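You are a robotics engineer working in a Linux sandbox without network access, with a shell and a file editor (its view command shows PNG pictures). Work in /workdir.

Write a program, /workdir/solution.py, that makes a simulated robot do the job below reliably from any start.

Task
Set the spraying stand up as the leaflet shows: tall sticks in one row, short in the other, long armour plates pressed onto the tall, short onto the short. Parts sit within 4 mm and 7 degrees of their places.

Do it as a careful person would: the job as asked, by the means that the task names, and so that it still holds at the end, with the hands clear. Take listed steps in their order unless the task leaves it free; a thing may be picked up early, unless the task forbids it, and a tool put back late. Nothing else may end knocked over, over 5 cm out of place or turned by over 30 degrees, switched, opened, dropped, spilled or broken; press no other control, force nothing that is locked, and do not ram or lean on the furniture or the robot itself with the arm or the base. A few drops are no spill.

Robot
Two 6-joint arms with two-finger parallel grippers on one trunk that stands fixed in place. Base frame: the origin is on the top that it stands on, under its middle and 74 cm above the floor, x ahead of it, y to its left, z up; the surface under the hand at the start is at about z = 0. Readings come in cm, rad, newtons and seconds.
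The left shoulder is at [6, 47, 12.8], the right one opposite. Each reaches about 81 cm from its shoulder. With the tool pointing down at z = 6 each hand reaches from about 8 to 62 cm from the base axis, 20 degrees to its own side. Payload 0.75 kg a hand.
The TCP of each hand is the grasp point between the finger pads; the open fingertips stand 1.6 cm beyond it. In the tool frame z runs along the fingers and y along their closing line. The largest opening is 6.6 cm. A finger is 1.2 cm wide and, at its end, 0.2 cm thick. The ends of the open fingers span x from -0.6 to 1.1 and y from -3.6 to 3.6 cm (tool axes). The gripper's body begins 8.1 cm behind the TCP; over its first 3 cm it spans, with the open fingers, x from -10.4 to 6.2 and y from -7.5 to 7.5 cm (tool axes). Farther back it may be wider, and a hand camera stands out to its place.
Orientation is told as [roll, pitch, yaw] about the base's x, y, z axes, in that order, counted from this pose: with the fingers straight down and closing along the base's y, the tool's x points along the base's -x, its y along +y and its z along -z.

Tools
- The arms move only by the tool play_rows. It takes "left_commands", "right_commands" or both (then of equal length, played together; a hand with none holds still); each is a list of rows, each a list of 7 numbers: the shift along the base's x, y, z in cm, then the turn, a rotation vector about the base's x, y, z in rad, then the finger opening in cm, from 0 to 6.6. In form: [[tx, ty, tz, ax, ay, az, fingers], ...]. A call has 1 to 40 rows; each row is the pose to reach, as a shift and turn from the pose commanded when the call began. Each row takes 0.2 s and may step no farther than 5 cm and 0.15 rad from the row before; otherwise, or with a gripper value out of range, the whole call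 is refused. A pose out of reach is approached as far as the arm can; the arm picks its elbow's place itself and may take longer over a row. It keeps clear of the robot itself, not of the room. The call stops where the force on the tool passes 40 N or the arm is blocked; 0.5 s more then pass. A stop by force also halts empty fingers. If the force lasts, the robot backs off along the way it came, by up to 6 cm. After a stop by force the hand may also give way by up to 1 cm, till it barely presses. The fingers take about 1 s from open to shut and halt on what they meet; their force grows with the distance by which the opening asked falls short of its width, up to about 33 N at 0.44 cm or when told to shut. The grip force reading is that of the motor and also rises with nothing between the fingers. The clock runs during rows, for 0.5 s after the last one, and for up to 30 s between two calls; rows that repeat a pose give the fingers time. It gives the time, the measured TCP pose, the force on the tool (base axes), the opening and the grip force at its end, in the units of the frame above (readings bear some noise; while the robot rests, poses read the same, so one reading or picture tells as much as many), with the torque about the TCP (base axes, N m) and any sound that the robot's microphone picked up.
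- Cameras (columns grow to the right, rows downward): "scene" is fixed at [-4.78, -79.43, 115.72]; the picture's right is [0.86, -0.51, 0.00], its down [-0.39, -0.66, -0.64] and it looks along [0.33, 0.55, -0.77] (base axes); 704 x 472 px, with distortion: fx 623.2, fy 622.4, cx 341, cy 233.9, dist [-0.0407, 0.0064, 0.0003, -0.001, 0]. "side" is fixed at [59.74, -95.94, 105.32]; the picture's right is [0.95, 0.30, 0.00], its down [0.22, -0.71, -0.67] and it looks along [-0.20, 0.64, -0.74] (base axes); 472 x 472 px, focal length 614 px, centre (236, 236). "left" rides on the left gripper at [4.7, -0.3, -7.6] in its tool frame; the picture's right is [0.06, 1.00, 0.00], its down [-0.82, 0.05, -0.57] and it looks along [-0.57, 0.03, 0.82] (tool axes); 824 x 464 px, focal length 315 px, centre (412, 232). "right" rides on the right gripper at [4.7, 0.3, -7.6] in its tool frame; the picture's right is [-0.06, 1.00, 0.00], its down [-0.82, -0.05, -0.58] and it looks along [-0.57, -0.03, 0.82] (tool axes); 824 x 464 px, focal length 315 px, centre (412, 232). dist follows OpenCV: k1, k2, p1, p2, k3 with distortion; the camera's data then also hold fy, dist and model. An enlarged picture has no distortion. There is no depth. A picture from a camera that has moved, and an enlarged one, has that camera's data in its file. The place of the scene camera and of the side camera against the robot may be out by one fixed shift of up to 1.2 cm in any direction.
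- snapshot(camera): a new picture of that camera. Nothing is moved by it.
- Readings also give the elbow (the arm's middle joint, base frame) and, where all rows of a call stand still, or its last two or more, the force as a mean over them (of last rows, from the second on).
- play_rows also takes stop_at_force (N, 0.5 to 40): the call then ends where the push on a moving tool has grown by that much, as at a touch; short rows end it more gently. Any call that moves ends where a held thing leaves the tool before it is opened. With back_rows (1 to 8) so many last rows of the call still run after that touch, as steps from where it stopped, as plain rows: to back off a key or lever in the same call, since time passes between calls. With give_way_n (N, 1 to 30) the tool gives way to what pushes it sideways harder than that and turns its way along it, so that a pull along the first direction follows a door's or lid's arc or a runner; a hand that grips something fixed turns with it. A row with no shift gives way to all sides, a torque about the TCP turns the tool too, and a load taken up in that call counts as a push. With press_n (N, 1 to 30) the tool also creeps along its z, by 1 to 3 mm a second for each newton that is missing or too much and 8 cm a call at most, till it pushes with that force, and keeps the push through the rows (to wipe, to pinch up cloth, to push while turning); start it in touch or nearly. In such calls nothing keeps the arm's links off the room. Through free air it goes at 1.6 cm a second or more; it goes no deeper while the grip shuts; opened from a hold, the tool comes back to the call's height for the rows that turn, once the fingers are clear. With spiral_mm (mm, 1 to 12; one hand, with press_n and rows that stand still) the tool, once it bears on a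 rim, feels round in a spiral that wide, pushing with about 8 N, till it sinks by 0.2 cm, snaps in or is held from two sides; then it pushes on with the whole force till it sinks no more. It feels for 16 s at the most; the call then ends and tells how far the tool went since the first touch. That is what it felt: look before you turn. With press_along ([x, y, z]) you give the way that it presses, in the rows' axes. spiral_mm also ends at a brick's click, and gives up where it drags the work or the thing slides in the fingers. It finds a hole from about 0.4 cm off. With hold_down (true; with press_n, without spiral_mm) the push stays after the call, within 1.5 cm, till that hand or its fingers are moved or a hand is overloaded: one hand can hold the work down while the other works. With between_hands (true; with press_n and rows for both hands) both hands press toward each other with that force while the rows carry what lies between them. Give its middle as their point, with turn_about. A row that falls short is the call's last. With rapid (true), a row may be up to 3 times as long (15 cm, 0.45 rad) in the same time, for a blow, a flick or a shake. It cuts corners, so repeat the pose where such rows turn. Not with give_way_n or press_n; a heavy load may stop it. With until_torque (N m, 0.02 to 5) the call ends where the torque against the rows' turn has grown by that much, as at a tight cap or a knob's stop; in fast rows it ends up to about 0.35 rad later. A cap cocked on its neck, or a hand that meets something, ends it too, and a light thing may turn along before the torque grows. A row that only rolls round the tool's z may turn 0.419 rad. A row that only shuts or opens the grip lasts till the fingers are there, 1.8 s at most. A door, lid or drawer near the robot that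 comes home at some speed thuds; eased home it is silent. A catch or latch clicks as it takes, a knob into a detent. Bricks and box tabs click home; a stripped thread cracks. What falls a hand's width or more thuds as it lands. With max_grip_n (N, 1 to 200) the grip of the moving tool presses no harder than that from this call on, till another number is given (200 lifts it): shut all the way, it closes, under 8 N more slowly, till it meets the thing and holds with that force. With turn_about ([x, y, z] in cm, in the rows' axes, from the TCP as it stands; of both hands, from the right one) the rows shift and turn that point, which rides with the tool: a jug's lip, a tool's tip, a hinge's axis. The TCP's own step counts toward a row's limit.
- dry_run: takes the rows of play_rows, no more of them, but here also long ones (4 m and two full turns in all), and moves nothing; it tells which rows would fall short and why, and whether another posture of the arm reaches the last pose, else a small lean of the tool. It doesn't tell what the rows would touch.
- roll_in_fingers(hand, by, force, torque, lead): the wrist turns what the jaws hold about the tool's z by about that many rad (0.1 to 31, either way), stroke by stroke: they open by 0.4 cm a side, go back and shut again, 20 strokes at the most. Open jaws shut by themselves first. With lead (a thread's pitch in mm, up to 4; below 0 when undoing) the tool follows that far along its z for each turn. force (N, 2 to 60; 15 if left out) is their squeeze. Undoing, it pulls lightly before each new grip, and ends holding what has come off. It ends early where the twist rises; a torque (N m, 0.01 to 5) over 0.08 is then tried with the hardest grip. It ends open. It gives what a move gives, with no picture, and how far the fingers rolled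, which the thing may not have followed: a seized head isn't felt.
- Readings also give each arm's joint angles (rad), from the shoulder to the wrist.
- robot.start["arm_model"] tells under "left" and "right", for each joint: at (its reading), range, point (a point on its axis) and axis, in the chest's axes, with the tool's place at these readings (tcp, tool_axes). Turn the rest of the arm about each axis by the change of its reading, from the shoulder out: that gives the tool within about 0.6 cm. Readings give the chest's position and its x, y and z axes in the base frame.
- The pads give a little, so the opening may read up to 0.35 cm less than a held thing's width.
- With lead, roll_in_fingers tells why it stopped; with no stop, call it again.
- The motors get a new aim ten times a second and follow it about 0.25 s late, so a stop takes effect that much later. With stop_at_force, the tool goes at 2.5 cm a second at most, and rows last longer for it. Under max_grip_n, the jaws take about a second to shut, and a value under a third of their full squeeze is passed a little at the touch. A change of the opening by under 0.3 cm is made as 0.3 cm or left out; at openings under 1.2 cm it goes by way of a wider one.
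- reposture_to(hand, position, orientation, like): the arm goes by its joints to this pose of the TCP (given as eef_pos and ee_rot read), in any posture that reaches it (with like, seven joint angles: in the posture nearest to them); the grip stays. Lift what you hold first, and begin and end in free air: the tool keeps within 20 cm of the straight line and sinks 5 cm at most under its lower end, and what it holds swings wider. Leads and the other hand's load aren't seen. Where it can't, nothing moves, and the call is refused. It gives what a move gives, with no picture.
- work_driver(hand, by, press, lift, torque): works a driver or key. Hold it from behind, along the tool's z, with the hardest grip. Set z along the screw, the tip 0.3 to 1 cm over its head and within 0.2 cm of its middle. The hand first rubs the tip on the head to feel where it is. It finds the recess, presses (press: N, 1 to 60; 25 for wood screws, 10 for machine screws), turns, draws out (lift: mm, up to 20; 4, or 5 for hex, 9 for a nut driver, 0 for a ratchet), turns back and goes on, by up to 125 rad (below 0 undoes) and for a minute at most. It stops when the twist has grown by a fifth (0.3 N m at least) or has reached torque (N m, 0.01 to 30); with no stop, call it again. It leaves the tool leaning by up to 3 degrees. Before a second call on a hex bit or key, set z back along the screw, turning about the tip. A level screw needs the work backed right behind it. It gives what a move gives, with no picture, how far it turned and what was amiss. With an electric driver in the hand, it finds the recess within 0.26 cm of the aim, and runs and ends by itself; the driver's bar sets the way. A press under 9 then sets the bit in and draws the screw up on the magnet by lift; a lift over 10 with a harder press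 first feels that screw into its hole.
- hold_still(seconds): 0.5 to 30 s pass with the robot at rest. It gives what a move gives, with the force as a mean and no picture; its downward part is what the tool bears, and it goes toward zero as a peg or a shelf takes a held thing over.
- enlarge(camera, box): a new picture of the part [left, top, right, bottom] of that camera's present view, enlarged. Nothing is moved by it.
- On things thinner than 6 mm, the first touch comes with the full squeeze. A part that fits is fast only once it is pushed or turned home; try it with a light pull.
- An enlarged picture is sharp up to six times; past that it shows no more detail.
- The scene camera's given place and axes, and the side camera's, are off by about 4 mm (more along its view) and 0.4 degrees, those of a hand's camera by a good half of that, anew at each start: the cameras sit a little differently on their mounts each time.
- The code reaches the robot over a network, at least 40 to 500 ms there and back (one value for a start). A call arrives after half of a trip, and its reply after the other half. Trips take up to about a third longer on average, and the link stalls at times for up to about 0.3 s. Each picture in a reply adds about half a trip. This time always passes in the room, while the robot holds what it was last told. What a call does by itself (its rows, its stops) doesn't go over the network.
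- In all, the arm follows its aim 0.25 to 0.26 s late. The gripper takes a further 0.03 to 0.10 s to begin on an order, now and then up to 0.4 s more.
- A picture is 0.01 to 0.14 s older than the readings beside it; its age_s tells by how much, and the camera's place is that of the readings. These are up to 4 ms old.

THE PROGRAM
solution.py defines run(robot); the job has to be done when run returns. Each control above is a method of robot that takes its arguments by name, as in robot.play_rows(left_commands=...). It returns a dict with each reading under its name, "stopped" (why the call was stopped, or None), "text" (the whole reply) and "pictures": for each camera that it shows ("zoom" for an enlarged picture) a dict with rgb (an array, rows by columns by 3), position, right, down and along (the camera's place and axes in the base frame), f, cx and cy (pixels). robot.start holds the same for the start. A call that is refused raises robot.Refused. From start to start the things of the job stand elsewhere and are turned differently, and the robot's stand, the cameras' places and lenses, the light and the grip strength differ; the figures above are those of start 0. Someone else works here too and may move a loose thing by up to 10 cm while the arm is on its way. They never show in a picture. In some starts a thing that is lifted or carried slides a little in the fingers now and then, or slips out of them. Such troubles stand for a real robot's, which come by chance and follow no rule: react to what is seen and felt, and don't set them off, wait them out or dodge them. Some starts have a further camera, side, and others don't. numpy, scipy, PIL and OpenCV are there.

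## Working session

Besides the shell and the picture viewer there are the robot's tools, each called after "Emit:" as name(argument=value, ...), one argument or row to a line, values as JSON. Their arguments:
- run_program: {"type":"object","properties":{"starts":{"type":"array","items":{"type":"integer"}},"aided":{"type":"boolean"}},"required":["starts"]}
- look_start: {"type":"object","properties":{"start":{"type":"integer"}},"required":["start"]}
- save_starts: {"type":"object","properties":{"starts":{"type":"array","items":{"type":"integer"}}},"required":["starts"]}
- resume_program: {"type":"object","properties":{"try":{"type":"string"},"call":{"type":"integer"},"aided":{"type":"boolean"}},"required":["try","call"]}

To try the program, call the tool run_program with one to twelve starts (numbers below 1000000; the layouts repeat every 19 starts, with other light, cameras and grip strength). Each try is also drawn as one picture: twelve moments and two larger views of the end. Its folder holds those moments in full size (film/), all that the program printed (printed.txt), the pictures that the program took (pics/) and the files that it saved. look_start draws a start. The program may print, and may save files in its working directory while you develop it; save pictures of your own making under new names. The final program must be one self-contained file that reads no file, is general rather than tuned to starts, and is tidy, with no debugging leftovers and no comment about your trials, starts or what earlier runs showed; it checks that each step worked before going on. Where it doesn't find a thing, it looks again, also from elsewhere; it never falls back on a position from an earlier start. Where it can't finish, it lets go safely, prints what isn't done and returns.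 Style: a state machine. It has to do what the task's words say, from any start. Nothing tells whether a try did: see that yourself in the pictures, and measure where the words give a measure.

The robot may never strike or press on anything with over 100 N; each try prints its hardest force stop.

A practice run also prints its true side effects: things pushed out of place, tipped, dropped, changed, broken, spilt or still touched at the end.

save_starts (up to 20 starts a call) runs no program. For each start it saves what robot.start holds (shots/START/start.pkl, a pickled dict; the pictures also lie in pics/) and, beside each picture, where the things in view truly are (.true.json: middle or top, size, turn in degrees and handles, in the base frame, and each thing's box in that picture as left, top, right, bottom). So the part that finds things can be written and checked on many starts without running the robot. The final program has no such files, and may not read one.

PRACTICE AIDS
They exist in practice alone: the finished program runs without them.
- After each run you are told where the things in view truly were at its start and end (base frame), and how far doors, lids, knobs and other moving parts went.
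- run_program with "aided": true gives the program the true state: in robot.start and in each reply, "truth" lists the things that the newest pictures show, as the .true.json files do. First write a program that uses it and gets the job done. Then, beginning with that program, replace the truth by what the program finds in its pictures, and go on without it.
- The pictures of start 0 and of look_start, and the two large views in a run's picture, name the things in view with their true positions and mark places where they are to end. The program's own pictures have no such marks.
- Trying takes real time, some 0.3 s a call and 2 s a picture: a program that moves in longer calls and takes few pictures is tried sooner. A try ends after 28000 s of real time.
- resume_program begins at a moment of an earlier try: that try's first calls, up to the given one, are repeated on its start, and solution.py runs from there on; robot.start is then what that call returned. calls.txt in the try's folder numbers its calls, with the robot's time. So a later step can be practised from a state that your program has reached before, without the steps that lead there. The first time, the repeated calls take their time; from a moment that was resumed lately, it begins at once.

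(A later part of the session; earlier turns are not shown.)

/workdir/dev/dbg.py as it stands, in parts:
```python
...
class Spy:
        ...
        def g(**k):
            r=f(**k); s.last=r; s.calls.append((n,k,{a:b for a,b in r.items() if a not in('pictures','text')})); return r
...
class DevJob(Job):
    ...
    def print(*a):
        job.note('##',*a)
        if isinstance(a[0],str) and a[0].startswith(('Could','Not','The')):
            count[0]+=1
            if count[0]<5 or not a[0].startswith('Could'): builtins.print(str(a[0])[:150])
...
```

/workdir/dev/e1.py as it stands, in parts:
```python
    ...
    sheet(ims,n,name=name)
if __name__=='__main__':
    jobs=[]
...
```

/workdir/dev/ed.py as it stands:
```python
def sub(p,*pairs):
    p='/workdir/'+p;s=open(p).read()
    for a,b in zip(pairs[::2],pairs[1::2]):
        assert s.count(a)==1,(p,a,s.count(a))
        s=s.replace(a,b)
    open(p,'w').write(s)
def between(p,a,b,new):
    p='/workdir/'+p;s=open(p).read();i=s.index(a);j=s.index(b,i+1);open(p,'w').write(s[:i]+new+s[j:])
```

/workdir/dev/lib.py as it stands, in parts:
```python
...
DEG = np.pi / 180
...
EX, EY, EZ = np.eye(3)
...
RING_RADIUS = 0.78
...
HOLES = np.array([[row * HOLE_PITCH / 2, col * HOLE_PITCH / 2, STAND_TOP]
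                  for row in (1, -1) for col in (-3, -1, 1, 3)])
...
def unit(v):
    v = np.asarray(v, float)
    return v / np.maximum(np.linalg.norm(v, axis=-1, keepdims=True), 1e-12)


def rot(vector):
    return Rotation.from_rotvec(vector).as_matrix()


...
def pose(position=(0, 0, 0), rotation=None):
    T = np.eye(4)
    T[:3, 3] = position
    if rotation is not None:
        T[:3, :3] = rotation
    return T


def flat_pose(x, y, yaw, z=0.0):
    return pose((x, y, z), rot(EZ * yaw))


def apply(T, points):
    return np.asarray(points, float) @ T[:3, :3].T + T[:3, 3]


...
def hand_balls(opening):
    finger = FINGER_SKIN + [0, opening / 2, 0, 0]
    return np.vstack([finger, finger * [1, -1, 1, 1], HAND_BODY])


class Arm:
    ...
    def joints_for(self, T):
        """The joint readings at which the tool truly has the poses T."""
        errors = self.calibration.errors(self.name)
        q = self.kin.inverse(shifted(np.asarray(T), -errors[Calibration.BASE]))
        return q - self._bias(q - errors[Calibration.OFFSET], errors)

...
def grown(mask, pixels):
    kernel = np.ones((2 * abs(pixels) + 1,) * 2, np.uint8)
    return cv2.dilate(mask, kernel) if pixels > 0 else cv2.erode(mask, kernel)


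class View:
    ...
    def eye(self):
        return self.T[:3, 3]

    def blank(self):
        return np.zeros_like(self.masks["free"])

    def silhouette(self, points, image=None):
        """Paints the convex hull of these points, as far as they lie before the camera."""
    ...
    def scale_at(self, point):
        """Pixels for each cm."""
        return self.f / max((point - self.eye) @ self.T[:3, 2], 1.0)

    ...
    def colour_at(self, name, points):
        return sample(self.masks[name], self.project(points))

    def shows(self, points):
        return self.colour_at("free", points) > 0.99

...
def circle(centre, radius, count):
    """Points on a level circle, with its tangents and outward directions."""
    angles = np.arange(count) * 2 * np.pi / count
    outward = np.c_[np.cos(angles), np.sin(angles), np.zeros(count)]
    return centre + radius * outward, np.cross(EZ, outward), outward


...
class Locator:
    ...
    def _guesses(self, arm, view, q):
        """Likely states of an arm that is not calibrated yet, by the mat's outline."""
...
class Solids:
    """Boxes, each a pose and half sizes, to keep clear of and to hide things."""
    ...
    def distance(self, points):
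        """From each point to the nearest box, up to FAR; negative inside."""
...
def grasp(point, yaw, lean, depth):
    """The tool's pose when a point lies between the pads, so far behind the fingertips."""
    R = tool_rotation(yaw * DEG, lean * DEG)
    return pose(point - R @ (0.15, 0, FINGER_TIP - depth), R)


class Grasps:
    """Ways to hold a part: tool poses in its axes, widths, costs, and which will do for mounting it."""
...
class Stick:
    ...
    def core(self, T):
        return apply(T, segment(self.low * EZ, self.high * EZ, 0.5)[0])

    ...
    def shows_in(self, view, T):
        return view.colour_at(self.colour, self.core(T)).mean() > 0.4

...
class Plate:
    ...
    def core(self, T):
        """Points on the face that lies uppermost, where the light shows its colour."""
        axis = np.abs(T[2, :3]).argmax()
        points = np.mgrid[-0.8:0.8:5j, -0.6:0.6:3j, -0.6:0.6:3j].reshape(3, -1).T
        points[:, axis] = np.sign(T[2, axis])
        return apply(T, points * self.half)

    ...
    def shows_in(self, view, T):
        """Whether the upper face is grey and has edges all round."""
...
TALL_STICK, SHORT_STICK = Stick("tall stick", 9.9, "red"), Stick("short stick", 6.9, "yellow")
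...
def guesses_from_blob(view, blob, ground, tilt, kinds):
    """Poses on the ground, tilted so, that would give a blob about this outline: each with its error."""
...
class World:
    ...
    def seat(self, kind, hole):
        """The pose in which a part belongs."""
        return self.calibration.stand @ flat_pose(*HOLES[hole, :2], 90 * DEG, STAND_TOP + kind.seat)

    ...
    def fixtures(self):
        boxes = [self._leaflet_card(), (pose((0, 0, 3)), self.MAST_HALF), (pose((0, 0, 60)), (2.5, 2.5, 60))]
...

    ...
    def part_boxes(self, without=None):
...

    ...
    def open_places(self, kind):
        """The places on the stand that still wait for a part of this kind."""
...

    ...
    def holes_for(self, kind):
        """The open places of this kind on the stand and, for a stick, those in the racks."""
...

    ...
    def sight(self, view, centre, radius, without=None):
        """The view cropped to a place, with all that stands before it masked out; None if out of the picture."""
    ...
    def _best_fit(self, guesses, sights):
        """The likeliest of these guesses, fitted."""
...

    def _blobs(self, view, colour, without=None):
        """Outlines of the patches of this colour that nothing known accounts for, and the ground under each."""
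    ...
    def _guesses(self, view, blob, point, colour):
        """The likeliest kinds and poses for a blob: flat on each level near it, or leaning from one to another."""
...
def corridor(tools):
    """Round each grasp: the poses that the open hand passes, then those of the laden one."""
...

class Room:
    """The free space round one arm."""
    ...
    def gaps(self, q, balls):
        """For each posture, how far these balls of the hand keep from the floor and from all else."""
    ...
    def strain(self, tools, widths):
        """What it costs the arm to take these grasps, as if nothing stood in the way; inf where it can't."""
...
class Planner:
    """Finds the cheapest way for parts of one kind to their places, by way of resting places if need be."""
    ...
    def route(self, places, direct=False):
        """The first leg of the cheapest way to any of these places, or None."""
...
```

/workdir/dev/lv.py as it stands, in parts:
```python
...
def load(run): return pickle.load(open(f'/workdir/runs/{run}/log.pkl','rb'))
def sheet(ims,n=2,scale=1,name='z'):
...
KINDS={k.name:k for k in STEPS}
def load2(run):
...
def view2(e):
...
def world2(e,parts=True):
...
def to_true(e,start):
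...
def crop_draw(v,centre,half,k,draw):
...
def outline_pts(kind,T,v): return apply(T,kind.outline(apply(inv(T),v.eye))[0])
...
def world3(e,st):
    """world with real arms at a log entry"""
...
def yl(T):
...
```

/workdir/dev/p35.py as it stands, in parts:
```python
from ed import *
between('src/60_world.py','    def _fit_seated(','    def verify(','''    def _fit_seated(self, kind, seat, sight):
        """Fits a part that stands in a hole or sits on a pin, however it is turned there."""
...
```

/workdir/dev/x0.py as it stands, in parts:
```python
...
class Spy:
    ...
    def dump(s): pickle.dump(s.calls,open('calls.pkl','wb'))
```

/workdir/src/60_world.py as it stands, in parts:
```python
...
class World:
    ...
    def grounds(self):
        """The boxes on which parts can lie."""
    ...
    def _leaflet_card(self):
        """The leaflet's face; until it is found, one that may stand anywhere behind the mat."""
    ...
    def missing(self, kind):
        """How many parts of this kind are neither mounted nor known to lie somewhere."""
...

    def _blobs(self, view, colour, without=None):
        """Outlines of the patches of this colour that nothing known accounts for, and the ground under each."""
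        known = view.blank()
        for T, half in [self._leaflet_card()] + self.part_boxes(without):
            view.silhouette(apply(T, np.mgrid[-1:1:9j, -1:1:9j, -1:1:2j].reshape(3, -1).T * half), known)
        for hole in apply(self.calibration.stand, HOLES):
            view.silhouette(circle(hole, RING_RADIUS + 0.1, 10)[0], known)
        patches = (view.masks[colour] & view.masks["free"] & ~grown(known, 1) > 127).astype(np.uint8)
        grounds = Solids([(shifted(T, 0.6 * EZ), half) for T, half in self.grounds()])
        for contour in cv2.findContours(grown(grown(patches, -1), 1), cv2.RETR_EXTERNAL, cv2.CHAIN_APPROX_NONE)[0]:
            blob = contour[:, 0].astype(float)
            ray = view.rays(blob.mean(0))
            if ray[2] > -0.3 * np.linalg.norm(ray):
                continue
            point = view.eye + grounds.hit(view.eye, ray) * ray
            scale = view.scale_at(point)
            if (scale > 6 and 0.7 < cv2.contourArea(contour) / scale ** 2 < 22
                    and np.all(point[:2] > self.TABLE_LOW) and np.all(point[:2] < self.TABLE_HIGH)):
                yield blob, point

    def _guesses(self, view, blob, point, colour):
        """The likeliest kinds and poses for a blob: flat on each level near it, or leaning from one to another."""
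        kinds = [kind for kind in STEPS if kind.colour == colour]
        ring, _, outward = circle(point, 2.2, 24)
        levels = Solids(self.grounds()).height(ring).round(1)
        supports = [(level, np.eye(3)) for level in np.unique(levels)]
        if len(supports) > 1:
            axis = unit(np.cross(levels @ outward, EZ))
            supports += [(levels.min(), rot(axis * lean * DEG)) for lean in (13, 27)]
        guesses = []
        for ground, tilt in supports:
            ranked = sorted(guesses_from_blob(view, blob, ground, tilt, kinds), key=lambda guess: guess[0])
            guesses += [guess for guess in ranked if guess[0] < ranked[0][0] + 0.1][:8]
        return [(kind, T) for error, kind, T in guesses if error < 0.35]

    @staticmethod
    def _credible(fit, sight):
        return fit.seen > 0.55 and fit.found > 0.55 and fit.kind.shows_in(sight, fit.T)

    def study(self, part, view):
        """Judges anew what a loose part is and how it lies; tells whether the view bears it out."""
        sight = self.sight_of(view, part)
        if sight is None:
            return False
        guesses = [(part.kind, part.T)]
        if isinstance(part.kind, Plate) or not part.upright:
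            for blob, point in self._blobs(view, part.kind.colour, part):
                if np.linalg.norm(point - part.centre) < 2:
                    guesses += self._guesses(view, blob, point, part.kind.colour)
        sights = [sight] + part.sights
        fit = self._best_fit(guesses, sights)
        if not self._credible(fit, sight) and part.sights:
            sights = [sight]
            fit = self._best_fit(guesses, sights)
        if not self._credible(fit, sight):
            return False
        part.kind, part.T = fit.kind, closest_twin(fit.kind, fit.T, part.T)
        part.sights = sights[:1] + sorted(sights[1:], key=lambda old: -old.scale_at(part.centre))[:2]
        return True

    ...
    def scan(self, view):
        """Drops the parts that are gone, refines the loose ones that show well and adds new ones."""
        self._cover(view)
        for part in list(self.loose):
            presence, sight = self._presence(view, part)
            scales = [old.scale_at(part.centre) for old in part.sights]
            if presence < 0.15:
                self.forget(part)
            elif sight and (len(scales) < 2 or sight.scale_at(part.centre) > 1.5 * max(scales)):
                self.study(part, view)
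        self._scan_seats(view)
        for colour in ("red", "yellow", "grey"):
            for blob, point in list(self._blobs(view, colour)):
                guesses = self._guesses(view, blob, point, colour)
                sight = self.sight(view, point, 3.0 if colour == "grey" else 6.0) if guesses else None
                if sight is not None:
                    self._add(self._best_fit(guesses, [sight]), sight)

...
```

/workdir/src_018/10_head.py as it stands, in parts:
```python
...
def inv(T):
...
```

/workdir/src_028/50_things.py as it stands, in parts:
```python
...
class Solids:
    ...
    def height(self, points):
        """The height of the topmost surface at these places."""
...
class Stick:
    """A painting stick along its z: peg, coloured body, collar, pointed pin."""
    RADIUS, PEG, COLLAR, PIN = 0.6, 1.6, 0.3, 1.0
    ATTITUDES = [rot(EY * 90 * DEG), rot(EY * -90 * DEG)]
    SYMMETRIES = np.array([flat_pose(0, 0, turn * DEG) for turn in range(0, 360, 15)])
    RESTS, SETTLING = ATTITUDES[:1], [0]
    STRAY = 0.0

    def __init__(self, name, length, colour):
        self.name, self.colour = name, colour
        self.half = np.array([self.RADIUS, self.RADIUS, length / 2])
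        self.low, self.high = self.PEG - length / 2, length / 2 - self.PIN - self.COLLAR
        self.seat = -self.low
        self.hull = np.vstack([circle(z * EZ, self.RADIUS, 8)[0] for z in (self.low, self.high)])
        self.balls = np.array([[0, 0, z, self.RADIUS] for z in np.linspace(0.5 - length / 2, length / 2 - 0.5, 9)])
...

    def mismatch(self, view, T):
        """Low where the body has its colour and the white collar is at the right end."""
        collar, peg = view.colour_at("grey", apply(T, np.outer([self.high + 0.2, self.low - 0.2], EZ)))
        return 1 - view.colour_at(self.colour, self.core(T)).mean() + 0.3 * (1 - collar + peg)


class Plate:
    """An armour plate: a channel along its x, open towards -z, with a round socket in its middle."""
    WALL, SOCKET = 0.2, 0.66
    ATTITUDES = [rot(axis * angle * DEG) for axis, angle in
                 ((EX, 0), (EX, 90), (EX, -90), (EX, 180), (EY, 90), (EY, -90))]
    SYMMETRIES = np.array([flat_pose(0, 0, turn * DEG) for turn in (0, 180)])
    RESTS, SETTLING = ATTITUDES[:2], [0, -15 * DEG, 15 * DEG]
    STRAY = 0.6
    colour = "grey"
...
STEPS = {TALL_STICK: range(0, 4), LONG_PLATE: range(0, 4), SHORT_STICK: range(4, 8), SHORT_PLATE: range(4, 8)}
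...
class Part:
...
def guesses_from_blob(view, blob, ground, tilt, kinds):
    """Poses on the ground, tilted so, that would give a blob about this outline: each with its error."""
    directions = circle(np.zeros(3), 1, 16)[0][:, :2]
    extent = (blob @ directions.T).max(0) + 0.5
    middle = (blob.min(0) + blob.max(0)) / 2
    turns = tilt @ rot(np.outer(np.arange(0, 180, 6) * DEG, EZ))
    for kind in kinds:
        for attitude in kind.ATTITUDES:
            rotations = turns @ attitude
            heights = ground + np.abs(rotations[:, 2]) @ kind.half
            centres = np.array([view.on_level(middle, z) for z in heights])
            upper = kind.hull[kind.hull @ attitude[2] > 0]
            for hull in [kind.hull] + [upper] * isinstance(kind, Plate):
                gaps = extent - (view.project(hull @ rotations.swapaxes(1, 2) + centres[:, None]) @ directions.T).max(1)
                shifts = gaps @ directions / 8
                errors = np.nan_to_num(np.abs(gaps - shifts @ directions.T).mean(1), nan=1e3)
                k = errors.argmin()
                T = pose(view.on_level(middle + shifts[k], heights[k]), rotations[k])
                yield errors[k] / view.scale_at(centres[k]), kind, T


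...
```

```bash
cd /workdir/dev; cat > k6.py <<'EOF'
from lv import *
# lying sticks: truth vs. known, over the looks of a run
def lying(e): return [t for t in e['truth'] or [] if 'stick' in t['name'] and t['tilt']>20 and not e['hold']]
if __name__=='__main__':
  ims=[]
  for run in sys.argv[1:]:
    st=int(run.split('start')[1]);L=load2(run);out='';best=(0,None)
    for i,e in enumerate(L):
        for t in lying(e)[:1]:
            c=apply(inv(to_true(e,st)),t['centre']);kn=[T for k,T in e['loose'] if 'stick' in k and np.linalg.norm(T[:3,3]-c)<1.5]
            out+='K' if kn else '.'
            d=c-e['T'][:3,3];sc=315/(d@e['T'][:3,2]);px=d@e['T'][:3,:2]/(d@e['T'][:3,2])
            q=min(sc,16)*unit(-d)[2]*(abs(px[0])<1)*(-.5<px[1]<0.1)
            if q>best[0]: best=q,(e,c,kn,t)
    e,c,kn,t=best[1];v=view2(e);print(run,out,t['name'][:5],t['centre'],t['tilt'],t['yaw'])
    k=TALL_STICK if 'tall' in t['name'] else SHORT_STICK
    im=cv2.resize(crop_draw(v,c,150,1,lambda d:[d(outline_pts(k,T,v),(0,255,0)) for T in kn]),(330,330));cv2.putText(im,run,(2,12),0,.45,(255,0,255),1,cv2.LINE_AA);ims.append(im)
  sheet(ims,4)
EOF
python3 k6.py 028_start52 028_start54 019_start39 019_start41 019_start42 019_start48 019_start50 019_start51
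```

```text
028_start52 .. short [41.5, -0.8, 3.8] 90 145.0
028_start54 ....................... short [42.0, 0.7, 3.8] 90 81.0
019_start39 ........ tall  [45.1, -11.6, 3.8] 90 22.0
019_start41 ...........KK...K.............. tall  [38.3, 9.6, 3.9] 88 -104.0
019_start42 ..KKKKKKKKKKKKKK........KKKKKKKKKK.......KKKKKKKKKKKKKKKKKKKKKKKKK........KKKKKK......... tall  [38.9, 24.9, 2.3] 104 -106.0
019_start48 ......KKKKKKKKKKK... short [41.6, 1.6, 3.8] 90 165.0
019_start50 ............................ tall  [46.9, -2.9, 0.6] 90 1.0
019_start51 ...KKK.KKK....K tall  [44.4, 21.5, 1.8] 108 74.0
```

View /workdir/v/z.png

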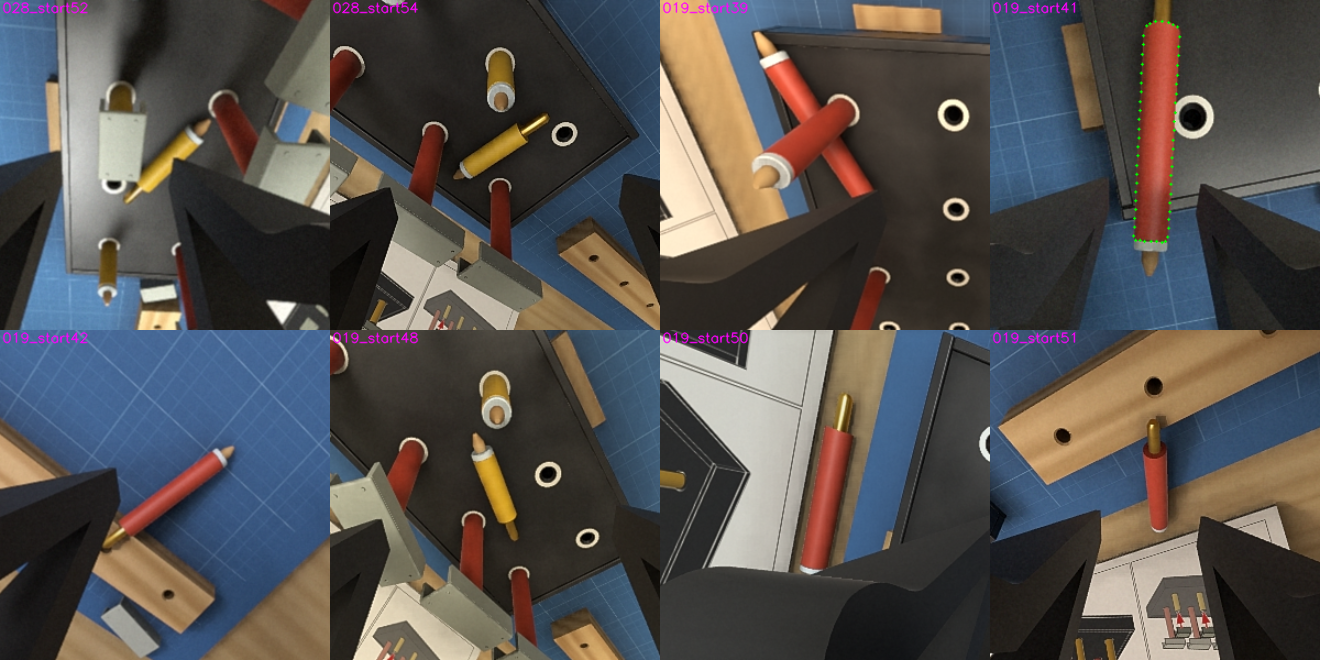

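```bash
cd /workdir/dev; cat > k7.py <<'EOF'
from lv import *
from k6 import lying
run=sys.argv[1];st=int(run.split('start')[1]);L=load2(run);n=0
for i,e in enumerate(L):
    for t in lying(e)[:1]:
        c=apply(inv(to_true(e,st)),t['centre']);v=view2(e);w=world2(e);k=TALL_STICK if 'tall' in t['name'] else SHORT_STICK
        w.loose=[p for p in w.loose if np.linalg.norm(p.centre-c)>2]
        if not v.shows(c) or v.scale_at(c)<6: continue
        out=f'{i} sc{v.scale_at(c):.0f} st{unit(v.eye-c)[2]:.2f}'
        for blob,point in w._blobs(v,k.colour):
            if np.linalg.norm(point-c)>4: continue
            G=w._guesses(v,blob,point,k.colour);er=min(g[0] for g in guesses_from_blob(v,blob,c[2]-.6,np.eye(3),[k]));out+=f' | blob {point-c} err {er:.2f} n{len(G)}'
            s=w.sight(v,point,6.0)
            if G and s:
                f=w._best_fit(G,[s]);out+=f' fit {f.T[:3,3]-c} seen {f.seen:.2f} found {f.found:.2f} {k.shows_in(s,f.T)} in {Solids(w.part_boxes()+w.fixtures()).distance(k.core(f.T)).min():.2f}'
        print(out);n+=1
    if n>=int(sys.argv[2]): break
EOF
for r in 028_start54 028_start52 019_start39 019_start50; do echo $r; python3 k7.py $r 9; done
```

```text
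028_start54
103 sc15 st0.87 | blob [-0.92  0.14  0.  ] err 0.41 n0
104 sc13 st0.79 | blob [-0.65  0.21  0.  ] err 0.24 n2 fit [-0.87  0.13  0.  ] seen 1.00 found 0.50 True in 2.00
105 sc12 st0.58 | blob [-0.36  0.36  0.  ] err 0.55 n0
109 sc12 st0.72 | blob [ 0.75 -0.21  0.  ] err 0.41 n0
110 sc12 st0.74 | blob [ 0.21 -0.07  0.  ] err 0.35 n1 fit [-0.05  0.18 -0.  ] seen 0.42 found 0.82 True in 1.86
111 sc15 st0.84 | blob [-0.72  0.12  0.  ] err 0.24 n2 fit [-0.63  0.17 -0.  ] seen 1.00 found 0.57 True in 1.95
112 sc15 st0.84 | blob [-1.58  0.34  0.  ] err 0.36 n0
113 sc18 st0.94 | blob [-0.74  0.14  0.  ] err 0.18 n2 fit [-1.24  0.25  0.  ] seen 1.00 found 0.47 True in 2.15
122 sc18 st0.67 | blob [-1.22  0.19  0.  ] err 0.20 n2 fit [-0.49  0.1   0.  ] seen 0.85 found 0.59 True in 1.61
028_start52
118 sc16 st0.85 | blob [0.05 0.56 0.  ] err 0.22 n2 fit [-0.04  0.13 -0.  ] seen 0.80 found 0.69 True in 1.29
119 sc16 st0.85 | blob [ 0.31 -0.03  0.  ] err 0.33 n2 fit [-0.05  0.14 -0.  ] seen 0.90 found 0.81 True in 1.54 | blob [-0.23  0.45  0.  ] err 0.30 n2 fit [-0.05  0.15 -0.  ] seen 0.90 found 0.78 True in 1.54
019_start39
41 sc18 st0.86 | blob [-0.85  1.39  0.  ] err 1.33 n0 | blob [ 0.9 -2.6  0. ] err 1.36 n0
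019_start50
38 sc12 st0.67 | blob [-0.49  1.87 -0.  ] err 1.12 n0
39 sc11 st0.68
40 sc12 st0.64
53 sc11 st0.66
54 sc18 st0.85 | blob [-0.37 -0.09  0.  ] err 0.41 n0
55 sc20 st0.79 | blob [-0.42 -0.41  0.  ] err 0.96 n0
56 sc17 st0.84 | blob [-0.39 -0.08  0.  ] err 0.40 n0
57 sc21 st0.83 | blob [-0.29 -0.44  0.  ] err 0.86 n0
58 sc23 st0.80 | blob [-0.36 -0.12  0.  ] err 0.70 n0
```

```bash
cd /workdir/dev; cat > p36.py <<'EOF'
from ed import *
between('src/50_things.py','''    def mismatch(self, view, T):
        """Low where the body has''','class Plate:','''    def _mismatches(self, view, centres, axes):
        """For each pose: low where the body has its colour, nothing round it has, and the collar is white."""
        body = np.linspace(self.low + 0.25, self.high - 0.25, 9)
        probes = np.array([(z, y, 1) for z in body for y in (-0.35, 0.35)]
                          + [(z, y, 0) for z in body for y in (-0.9, 0.9)]
                          + [(z, y, 0) for z in (self.low - 0.5, self.low - 1, self.high + 0.4, self.high + 0.8)
                             for y in (-0.48, 0.48)])
        across = unit(np.cross(axes, centres - view.eye))
        points = centres[:, None] + probes[:, :1] * axes[:, None] + probes[:, 1:2] * across[:, None]
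        coloured = view.colour_at(self.colour, points)
        costs = np.where(probes[:, 2] > 0, 1 - 2 * coloured, coloured) * view.shows(points)
        collars = centres + (self.high + self.COLLAR / 2) * axes + self.RADIUS * np.cross(axes, across)
        return (costs.sum(1) - 2 * view.colour_at("grey", collars)) / (2 * len(body))

    def mismatch(self, view, T):
        return self._mismatches(view, T[None, :3, 3], T[None, :3, 2])[0]

    def _lying(self, places, grounds):
        """Middles and axes of sticks laid on the ground at these x, y and headings."""
        pitches = np.arange(-36, 37, 3)[:, None] * DEG
        spans = np.linspace(-1, 1, 15) * (self.half[2] - 0.1)
        z = spans / np.cos(pitches)
        radii = np.select([np.abs(z) > self.half[2], (z > self.low) & (z < self.high)], [-np.inf, self.RADIUS], 0.25)
        headings = rot(np.outer(places[:, 2], EZ)) @ EX
        floors = grounds.height(places[:, None] + spans[:, None] * headings[:, None])
        heights = (floors[:, None] + radii - spans * np.tan(pitches)).max(-1)
        pitch = pitches[(heights + 0.3 * np.abs(pitches.T)).argmin(1)]
        return np.c_[places[:, :2], heights.min(1)], np.cos(pitch) * headings + np.sin(pitch) * EZ

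    def guesses(self, view, point, grounds):
        """The two poses, one for each way round, in which a stick that lies near this point fits the view best."""
        random = np.random.default_rng(0)
        places = point * [1, 1, 0] + random.uniform(-1, 1, (3000, 3)) * (self.half[2], self.half[2], np.pi)
        for spread in (0.6, 0.25, 0.1, 0):
            centres, axes = self._lying(places, grounds)
            order = np.argsort(self._mismatches(view, centres, axes))
            places = np.repeat(places[order[:12]], 40, 0) + random.normal(0, spread, (480, 3)) * (1, 1, 0.25)
            places[::2, 2] += np.pi
        other = order[np.argmax(axes[order] @ axes[order[0]] < 0)]
        return [pose(centres[k], self._along(axes[k])) for k in (order[0], other)]


''')
sub('src/50_things.py','''    @staticmethod
    def levelled(R):
        axis = unit(R[:, 2] * [1, 1, 0])
        return np.c_[-EZ, np.cross(EZ, axis), axis]
''','''    @staticmethod
    def _along(axis):
        side = unit(np.cross(EZ, axis))
        return np.c_[np.cross(side, axis), side, axis]

    def levelled(self, R):
        return self._along(unit(R[:, 2] * [1, 1, 0]))
''','''    ATTITUDES = [rot(EY * 90 * DEG), rot(EY * -90 * DEG)]
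    SYMMETRIES = np.array([flat_pose(0, 0, turn * DEG) for turn in range(0, 360, 15)])
    RESTS, SETTLING = ATTITUDES[:1], [0]
''','''    SYMMETRIES = np.array([flat_pose(0, 0, turn * DEG) for turn in range(0, 360, 15)])
    RESTS, SETTLING = [rot(EY * 90 * DEG)], [0]
''','''            for hull in [kind.hull] + [upper] * isinstance(kind, Plate):
''','''            for hull in (kind.hull, upper):
''','''    """Poses on the ground, tilted so, that''','''    """Poses of plates on the ground, tilted so, that''')
between('src/60_world.py','    def _blobs(self','        grounds = Solids([(shifted','''    def _unexplained(self, view, without=None):
        """The view with all masked out that known things account for."""
        known, rest = view.blank(), copy.copy(view)
        for T, half in [self._leaflet_card()] + self.part_boxes(without):
            view.silhouette(apply(T, np.mgrid[-1:1:9j, -1:1:9j, -1:1:2j].reshape(3, -1).T * half), known)
        for hole in apply(self.calibration.stand, HOLES):
            view.silhouette(circle(hole, RING_RADIUS + 0.1, 10)[0], known)
        rest.masks = dict(view.masks, free=view.masks["free"] & ~grown(known, 1))
        return rest

    def _blobs(self, view, colour):
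        """Outlines of the patches of this colour, and the ground under each."""
        patches = (view.masks[colour] & view.masks["free"] > 127).astype(np.uint8)
''')
sub('src/60_world.py','''        kinds = [kind for kind in STEPS if kind.colour == colour]
''','''        kinds = [kind for kind in STEPS if kind.colour == colour]
        if isinstance(kinds[0], Stick):
            return [(kinds[0], T) for T in kinds[0].guesses(view, point, Solids(self.grounds()))]
''','''            for blob, point in self._blobs(view, part.kind.colour, part):
                if np.linalg.norm(point - part.centre) < 2:
                    guesses += self._guesses(view, blob, point, part.kind.colour)
''','''            rest = self._unexplained(view, part)
            for blob, point in self._blobs(rest, part.kind.colour):
                if np.linalg.norm(point - part.centre) < 2:
                    guesses += self._guesses(rest, blob, point, part.kind.colour)
''','''        for colour in ("red", "yellow", "grey"):
            for blob, point in list(self._blobs(view, colour)):
                guesses = self._guesses(view, blob, point, colour)
''','''        rest = self._unexplained(view)
        for colour in [kind.colour for kind in (TALL_STICK, SHORT_STICK) if self.missing(kind) > 0] + [Plate.colour]:
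            for blob, point in self._blobs(rest, colour):
                guesses = self._guesses(rest, blob, point, colour)
''')
EOF
python3 p36.py; ./build.sh; cat > k8.py <<'EOF'
from lv import *
from k6 import lying
import multiprocessing as mp
def one(run):
    st=int(run.split('start')[1]);L=load2(run);out='';F=[];t0=time.time()
    for i,e in enumerate(L):
        for t in lying(e)[:1]:
            c=apply(inv(to_true(e,st)),t['centre']);w=world2(e);k=TALL_STICK if 'tall' in t['name'] else SHORT_STICK
            w.loose=[p for p in w.loose if np.linalg.norm(p.centre-c)>2.5 or p.kind is not k]
            v=view2(e)
            if not v.shows(c) or v.scale_at(c)<6: continue
            old=set(w.loose);w._cover=lambda v:None;w.missing=lambda kk:int(kk is k);w.scan(v);new=[p for p in w.loose if p not in old and p.kind is k]
            vis=w.sight(v,c,6) is not None and w.sight(v,c,6).shows(c)
            if not new: out+='.' if vis else '_'
            for p in new:
                d=np.linalg.norm(p.centre-c);dt=abs(np.degrees(np.arccos(p.T[2,2]))-t['tilt'])
                out+='o' if d<.45 and dt<6 else f'[{i}:{d:.1f},{dt:.0f}]';F.append((run,i,k.name,p.T,d,dt,v.scale_at(c)))
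    print(run,out,f'{time.time()-t0:.0f}s',flush=True);return F
if __name__=='__main__':
    with mp.Pool(2) as P: R=sum(P.map(one,sys.argv[1:] or '028_start52 028_start54 019_start37 019_start39 019_start41 019_start42 019_start48 019_start50 019_start51'.split(),1),[])
    pickle.dump(R,open('/workdir/v/k8.pkl','wb'))
EOF
time python3 k8.py
```

```text
028_start52 oo 4s
028_start54 oo.o.o[112:1.6,0]oooo 12s
019_start39 [41:18.8,27]o 3s
019_start41 o[62:0.6,2][63:0.7,2]oooo__o__oo 15s
019_start37 ooooooo.o.o.o.o.oo.o...o.o.ooo. 37s
019_start48 .oo[124:42.8,0]o.oo 12s
019_start42 o.oooooo[76:1.2,19]ooooo.o[136:14.8,0].oo[152:14.8,0][154:0.5,0]o_o 37s
019_start50 [38:9.2,1][39:8.8,12][40:9.2,1][53:9.2,8]o.ooo_[65:8.8,22].[76:9.4,0]o[77:9.4,0]o[78:9.4,0]o[79:9.2,0]o 28s
019_start51 o[46:0.5,0][47:0.5,0]oooo[58:0.4,33]o..o[68:0.2,37]o[70:0.2,34] 18s
real	1m26.060s
user	2m43.974s
sys	0m0.762s
```

```bash
cd /workdir/dev; cat > k9.py <<'EOF'
from lv import *
R=pickle.load(open('/workdir/v/k8.pkl','rb'));ims=[];C={}
for run,i,k,T,d,dt,sc in R:
    if (d>.6 or dt>6) and not (run=='019_start50' and i in(39,40,77,78,79)):
        C[run]=C.get(run) or load2(run);v=view2(C[run][i]);h=int(max(6*v.scale_at(T[:3,3]),25))
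        im=cv2.resize(crop_draw(v,T[:3,3],h,max(1,round(120/h)),lambda d:d(outline_pts(KINDS[k],T,v),(0,255,0))),(240,240))
        cv2.putText(im,f'{run[-2:]} {i} d{d:.1f} t{dt:.0f} s{sc:.0f}',(2,12),0,0.42,(255,0,255),1,cv2.LINE_AA);ims.append(im)
sheet(ims,5)
EOF
python3 k9.py
```

```text
(no output)
```

View /workdir/v/z.png

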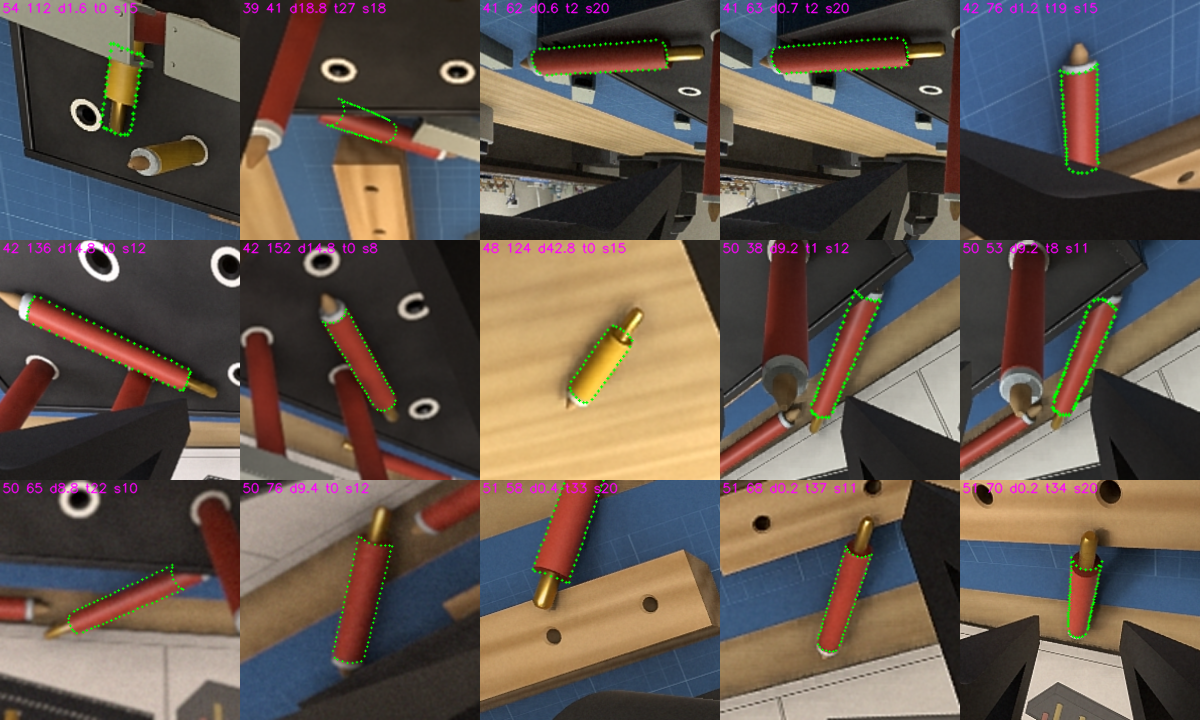

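```bash
cd /workdir/dev; cat > p37.py <<'EOF'
from ed import *
sub('src/50_things.py','''        """For each pose: low where the body has its colour, nothing round it has, and the collar is white."""
''','''        """For each pose: low where the body alone has its colour, the collar is white and the peg is of brass."""
''','''        return (costs.sum(1) - 2 * view.colour_at("grey", collars)) / (2 * len(body))
''','''        pegs = centres[:, None] + (self.low - np.c_[[0.5, 0.9, 1.3]]) * axes[:, None]
        ends = 2 * view.colour_at("grey", collars) + view.colour_at("yellow", pegs).sum(1)
        return (costs.sum(1) - ends) / (2 * len(body))
''')
EOF
python3 p37.py; ./build.sh; python3 k8.py; cat > k10.py <<'EOF'
from lv import *
import multiprocessing as mp
R=pickle.load(open('/workdir/v/k8.pkl','rb'));cases=[]
for run,i,k,T,d,dt,sc in sorted(R,key=lambda r:-min(r[6],19)):
    if dt<30 and (d<.45 or d>5) and not any(c[0]==run and np.linalg.norm(c[3][:3,3]-T[:3,3])<2 for c in cases): cases.append((run,i,k,T))
cases.sort(key=lambda c:c[:2])
def setup(c):
    run,i,k,T=c;st=int(run.split('start')[1]);e=load(run)[i];w,a=world3(e,st);k=KINDS[k]
    w.loose=[p for p in w.loose if np.linalg.norm(p.centre-T[:3,3])>2.5 or p.kind is not k];p=Part(k,T);w.loose.append(p)
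    for m in [m for m in w.mounted if m[0] is k and not any(np.linalg.norm(apply(to_true(e,st),w.seat(*m)[:3,3])-t['centre'])<.6 for t in e['truth'])][:1] if not w.open_places(k) else []: w.mounted.pop(m)
    return w,p
def one(c):
    w,p=setup(c);t0=time.time();pl=Planner(w,p.kind,[p]);l=pl.route(w.holes_for(p.kind)[-1:]);S=inv(w.calibration.stand)@p.T
    return f'{c[0][-2:]} {c[1]} {p.kind.name[0]} {S[:3,3]} ax{S[:3,2]} '+(f'cost {l.cost:.1f} {l.arm.name[0]} {yl(p.T@l.grasp)} at{apply(l.grasp,(.15,0,1.2))[2]:.1f} op{l.opening:.1f} direct {bool(l.place.mount)}' if l else 'NONE')+f' {time.time()-t0:.0f}s'
if __name__=='__main__':
    with mp.Pool(2) as P: print('\n'.join(P.map(one,cases,1)))
EOF
python3 k10.py
```

```text
028_start52 oo 4s
028_start54 oo.o.o[112:1.6,0]oooo 12s
019_start39 [41:19.2,29]o 3s
019_start41 o[62:0.6,2][63:0.7,2]oooo__o__oo 15s
019_start37 ooooooo.o.o.o.o.oo.o...o.o.ooo. 36s
019_start48 .oo[124:42.8,0]o.oo 12s
019_start42 o.oooooo[76:1.2,19]ooooo.o[136:14.8,0].oo[152:14.8,0][154:0.5,0]o_o 37s
019_start50 [38:9.2,7][39:8.8,10][40:9.2,1][53:9.5,7]o.ooo_[65:8.8,22].[76:9.2,0]o[77:9.2,0]o[78:9.2,0]o[79:9.2,0]o 29s
019_start51 ooooooo[58:0.6,4]o..ooo[70:0.2,34] 18s
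37 49 t [-6.37 26.41  1.4 ] ax[-0.2   0.98 -0.  ] cost 5.8 l 101/-38 at1.4 op2.7 direct True 0s
37 121 s [ -6.68 -29.74   1.4 ] ax[-0.03 -1.   -0.  ] NONE 0s
37 125 s [-16.91  -9.69   1.4 ] ax[-0.5   0.87 -0.  ] cost 5.9 r 120/-38 at-0.1 op2.7 direct True 0s
39 41 t [ 1.38 12.43  3.23] ax[-0.11  0.87 -0.49] cost 11.0 l 90/-31 at1.3 op2.7 direct False 0s
39 41 t [ 3.62 -6.78  3.8 ] ax[ 0.38 -0.92 -0.  ] NONE 1s
41 66 t [-3.2   9.58  3.81] ax[-0.97  0.24 -0.  ] cost 9.7 l 166/-30 at1.4 op2.7 direct True 1s
41 114 t [ 9.86 -5.87  0.6 ] ax[-0.02  1.   -0.  ] NONE 0s
42 67 t [-2.83 30.05  2.28] ax[-0.95  0.22 -0.23] cost 7.4 l 170/-45 at1.4 op2.7 direct True 0s
42 105 t [9.79 8.48 0.6 ] ax[-0.02  1.   -0.  ] NONE 0s
42 136 t [ 1.03 -3.1   3.8 ] ax[-0.52 -0.85  0.  ] cost 27.3 l -122/0 at1.3 op1.7 direct False 1s
48 123 s [0.13 1.54 3.8 ] ax[-0.26 -0.97 -0.  ] cost 26.3 l -105/-0 at-0.2 op1.7 direct False 1s
48 124 s [-32.78 -25.38   0.6 ] ax[-0.76  0.65 -0.  ] cost 5.8 r 140/-38 at-0.1 op2.7 direct True 0s
50 57 t [10.44 -2.63  0.6 ] ax[ 0.02 -1.    0.  ] NONE 0s
50 76 t [8.91 6.03 1.39] ax[-0.55  0.83 -0.  ] cost 28.9 l 124/-0 at1.3 op1.7 direct False 0s
51 45 t [-0.57  7.12  3.8 ] ax[-0.93  0.36 -0.  ] cost 9.7 l 160/-30 at1.4 op2.7 direct True 1s
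51 59 t [ 8.13 21.57  1.78] ax[ 0.88 -0.31 -0.37] NONE 0s
52 118 s [ 0.14 -0.73  3.8 ] ax[ 0.59  0.8  -0.  ] NONE 1s
54 113 s [0.6  5.74 3.8 ] ax[ 0.99 -0.15  0.  ] NONE 0s
```

```bash
cd /workdir/dev; cat > k11.py <<'EOF'
from k10 import *
def best(w,p,rows):
    G=Grasps(rows);out=(-9,'')
    for arm in w.arms:
        room=Room(w,arm,p);poses=p.T@p.kind.SYMMETRIES;tools=poses[:,None]@G.tools;c=room.strain(tools,G.widths);idx=np.argwhere(np.isfinite(c))
        if not len(idx): continue
        T=tools[tuple(idx.T)];q=arm.joints_for(corridor(T));gs=[]
        for qq,o in((q[:3],1.7),(q[3:],1.2)):
            f,t=room.gaps(qq,hand_balls(o));gs.append(np.minimum(np.where(f>.03,8*f,-1),t).min(0))
        g=np.minimum(*gs);k=g.argmax()
        if g[k]>out[0]: out=(g[k],f'{arm.name[0]} {yl(T[k])} z{apply(G.tools[idx[k,1]],(.15,0,1.5))[2]:.1f} roll {np.degrees(np.arcsin(T[k][2,1])):.0f} st{c[tuple(idx[k])]:.1f} ({gs[0][k]:.2f},{gs[1][k]:.2f}) n{(g>0.1).sum()}')
    return f'{out[0]:.2f} {out[1]}'
def one(c):
    w,p=setup(c);k=p.kind
    rows=[(grasp(z*EZ,0,lean,d),1.2,0,False) for z in np.linspace(k.low+.3,k.high-.2,8) for lean in range(30,151,10) for d in(.15,)]
    a=best(w,p,rows)
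    for m in [m for m in w.mounted if isinstance(m[0],Stick) and sum(h==m[1] for _,h in w.mounted)==1]: w.mounted.pop(m)
    return f'{c[0][-2:]} {c[1]} {k.name[0]} {(inv(w.calibration.stand)@p.T)[:3,3]} {a} | bare gone: {best(w,p,rows)}'
if __name__=='__main__':
    with mp.Pool(2) as P: print('\n'.join(P.map(one,[c for c in cases if (c[0][-2:],c[1]) not in (('37',49),('37',125),('41',66),('42',67),('48',124),('51',45))],1)))
EOF
python3 k11.py
```

```text
37 121 s [ -6.68 -29.74   1.4 ] 0.90 r -92/40 z-1.6 roll -0 st0.8 (0.90,1.43) n18 | bare gone: 0.90 r -92/40 z-1.6 roll -0 st0.8 (0.90,1.43) n18
39 41 t [ 1.38 12.43  3.23] 1.35 l 97/1 z-3.0 roll 0 st0.9 (1.35,2.95) n120 | bare gone: 1.35 l 97/1 z-3.0 roll 0 st0.9 (1.35,2.95) n120
39 41 t [ 3.62 -6.78  3.8 ] 0.37 r -68/-10 z3.5 roll 0 st0.2 (0.37,0.42) n10 | bare gone: 0.45 r -68/-0 z-3.1 roll 0 st0.2 (0.45,2.05) n78
41 114 t [ 9.86 -5.87  0.6 ] -9.00  | bare gone: -9.00 
42 105 t [9.79 8.48 0.6 ] -9.00  | bare gone: -9.00 
42 136 t [ 1.03 -3.1   3.8 ] 0.05 r -122/-30 z3.5 roll -0 st0.7 (0.05,0.08) n0 | bare gone: 0.05 r -122/-30 z3.5 roll -0 st0.7 (0.05,0.08) n0
48 123 s [0.13 1.54 3.8 ] -0.04 r -105/-0 z-1.6 roll 30 st1.7 (-0.04,0.51) n0 | bare gone: 0.03 r -105/-21 z1.0 roll 15 st0.6 (0.03,0.37) n0
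50 57 t [10.44 -2.63  0.6 ] -0.64 r -88/-10 z3.5 roll 0 st0.2 (-0.64,-0.40) n0 | bare gone: -0.59 r -88/-10 z1.6 roll 0 st0.4 (-0.59,0.30) n0
50 76 t [8.91 6.03 1.39] 0.83 l 124/-0 z-0.3 roll -0 st0.9 (0.83,1.15) n6 | bare gone: 0.83 l 124/-0 z-0.3 roll -0 st0.9 (0.83,1.83) n20
51 59 t [ 8.13 21.57  1.78] 2.44 l -18/8 z0.7 roll -1 st0.0 (2.44,3.00) n99 | bare gone: 2.44 l -18/8 z0.7 roll -1 st0.0 (2.44,3.00) n99
52 118 s [ 0.14 -0.73  3.8 ] -0.00 r 54/21 z-1.6 roll -15 st0.1 (-0.00,0.33) n0 | bare gone: 0.05 r 54/60 z-1.6 roll -0 st4.1 (0.05,1.20) n0
54 113 s [0.6  5.74 3.8 ] 0.08 l -9/50 z-1.6 roll 0 st1.5 (0.08,0.47) n0 | bare gone: 0.27 r -9/20 z-1.6 roll 0 st0.4 (0.27,1.09) n13
```

```bash
cd /workdir/dev; ls -t xj*.py x*.py | head -12; for f in $(ls xj*.py | grep -v xj5); do echo "## $f"; grep -v "^$" $f | cut -c1-190 | head -24; done
```

```text
xj6.py
xj6.py
xj5.py
xj5.py
xj4.py
xj4.py
xj3.py
xj3.py
xj2.py
xj2.py
xj1.py
xj1.py
## xj1.py
import numpy as np
def run(robot):
    V=np.array([-0.215,-0.473,-1.693,-0.028,0.017,0.006]);cur=[np.zeros(6)];prev=[None]
    def state(r):
        T=r['truth'];st=sorted([t for t in T if t['name'].startswith('tall')],key=lambda t:t['centre'][1])
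        p=max([t for t in T if 'plate' in t['name']],key=lambda t:t['centre'][2]);return st,p
    prev[0]=state(robot.start)[0]
    def go(*fr,side=(0,0)):
        P=[V*f+np.r_[side,0,0,0,0] for f in fr]
        r=robot.play_rows(right_commands=[list(p-cur[0])+[0.0] for p in P]);cur[0]=P[-1]
        st,p=state(r);J=max(abs((a['yaw']-b['yaw']+180)%360-180) for a,b in list(zip(st,prev[0]))[1:]);prev[0]=st
        return f"{p['centre'][2]-11.2:.1f}/{r['right_force'][2]:.0f}"+(f' J{J:.0f}' if J else '')+(' '+r['heard'] if r.get('heard') else '')
    print('fine',' | '.join(go(f) for f in np.arange(0.1,1.35,0.1)))
    for side in [(0,0),(0,0),(0.2,0),(-0.2,0),(0,0.2),(0,-0.2),(0,0),(0,0)]:
        print(side,go(0.5,-0.3,-0.6,-0.6),go(-0.3,0,0,side=side),go(0.5,1,1,side=side),go(1.16,1.33,1.33,side=side))
    print([(t['centre'],t['tilt']) for t in prev[0]])
## xj2.py
import numpy as np
def run(robot):
    prev=[None]
    def state(r):
        T=r['truth'];st=sorted([t for t in T if t['name'].startswith('tall')],key=lambda t:t['centre'][1])
        p=max([t for t in T if 'plate' in t['name']],key=lambda t:t['centre'][2]);return st,p
    prev[0]=state(robot.start)[0]
    for k in K:
        r=robot.play_rows(**k)
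        st,p=state(r);J=max(abs((a['yaw']-b['yaw']+180)%360-180) for a,b in list(zip(st,prev[0]))[1:]);prev[0]=st
        print(r['t'],r['right_eef_pos'],r['right_force'],J,r.get('heard',''))
## xj3.py
import numpy as np,pickle,time
def run(robot):
    V=np.array([-0.215,-0.473,-1.693,-0.028,0.017,0.006]);cur=[np.zeros(6)];prev=[None];log=[];g=np.random.default_rng(1);t0=time.time()
    def state(r):
        T=r['truth'];st=[t for t in T if t['name'].startswith('tall')]
        p=max([t for t in T if 'plate' in t['name']],key=lambda t:t['centre'][2]);return st,p
    prev[0]=state(robot.start)[0]
    def go(*fr,side):
        P=[V*f+side for f in fr]
        r=robot.play_rows(right_commands=[list(p-cur[0])+[0.0] for p in P]);cur[0]=P[-1]
        st,p=state(r);J=max([abs((a['yaw']-b['yaw']+180)%360-180) for a,b in list(zip(st,prev[0]))[1:]] or [0]);prev[0]=st
        log.append((fr,side,J,p,st,{k:r[k] for k in r if k.startswith('right') or k in('heard','t')}))
        if J>3 or r.get('heard'): print(len(log),fr[-1],np.round(side,2),J,p['centre'],p['tilt'],st[0]['tilt'],r['right_force'],r.get('heard',''))
        return 'snap' in str(r.get('heard',''))
    for n in range(200):
        side=np.r_[g.normal(0,0.15,2),0,g.normal(0,0.025,3)]
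        if go(0,-0.55,-0.55,side=side) or go(0,0.7,0.7,side=side): break
    pickle.dump(log,open('log.pkl','wb'))
    print(n,time.time()-t0,[(t['centre'],t['tilt']) for t in prev[0]])
## xj4.py
import numpy as np,pickle,time
def run(robot):
    cur=[np.zeros(6)];prev=[None];log=[];g=np.random.default_rng(1);t0=time.time()
    def state(r):
        T=r['truth'];st=[t for t in T if t['name'].startswith('tall')]
        p=max([t for t in T if 'plate' in t['name']],key=lambda t:t['centre'][2]);return st,p
    prev[0]=state(robot.start)[0];hole=np.array(prev[0][0]['centre'][:2])
    def go(P,tag):
        d=P-cur[0];r=robot.play_rows(right_commands=[list(d*f)+[0.0] for f in (0.25,0.75,1,1)]);cur[0]=P
        st,p=state(r);J=max([abs((a['yaw']-b['yaw']+180)%360-180) for a,b in list(zip(st,prev[0]))[1:]] or [0]);prev[0]=st
        log.append((tag,P,J,p,st,{k:r[k] for k in r if k.startswith('right') or k in('heard','t')}))
        if J>3 or r.get('heard'): print(len(log),tag,J,log[-2][3]['centre'],p['centre'],p['tilt'],st[0]['tilt'],r['right_force'],r.get('heard',''))
        if 'snap' in str(r.get('heard','')): raise StopIteration
        return np.array(p['centre'])
    try:
      for n in range(150):
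        P=cur[0].copy();P[2]=1.9;P[3:]=g.normal(0,0.012,3);p=go(P,'up')
        aim=hole+g.uniform(-0.2,0.2,2)
        P=P.copy();P[:2]+=0.8*(aim-p[:2]);P[2]=0.55;p=go(P,'near')
        if np.linalg.norm(p[:2]-hole)>0.3: continue
        P=P.copy();P[2]=-0.9;go(P,'down')
    except StopIteration: pass
    finally: pickle.dump(log,open('log.pkl','wb'))
    print(n,sum(l[0]=='down' for l in log),time.time()-t0,[(t['centre'],t['tilt']) for t in prev[0]])
## xj6.py
import numpy as np
def run(robot):
    def show(tag,r):
        T=r['truth'];st=[t for t in T if t['name'].startswith('tall')];p=min([t for t in T if 'plate' in t['name']],key=lambda t:np.linalg.norm(np.subtract(t['centre'],r['right_eef_pos'])))
        print(tag,r['t'],r['right_eef_pos'],r['right_force'],p['centre'],p['tilt'],' '.join(f"{t['centre'][2]}/{t['tilt']}/{t['yaw']:.0f}" for t in st),r.get('heard',''))
    show('start',robot.start)
    V=np.array([-0.083,-0.065,-0.56,-0.009,0.007,0.001,0])
    show('push',robot.play_rows(right_commands=[list(V*4)]))
    for k in range(2): show('still',robot.play_rows(right_commands=[[0]*7]))
```

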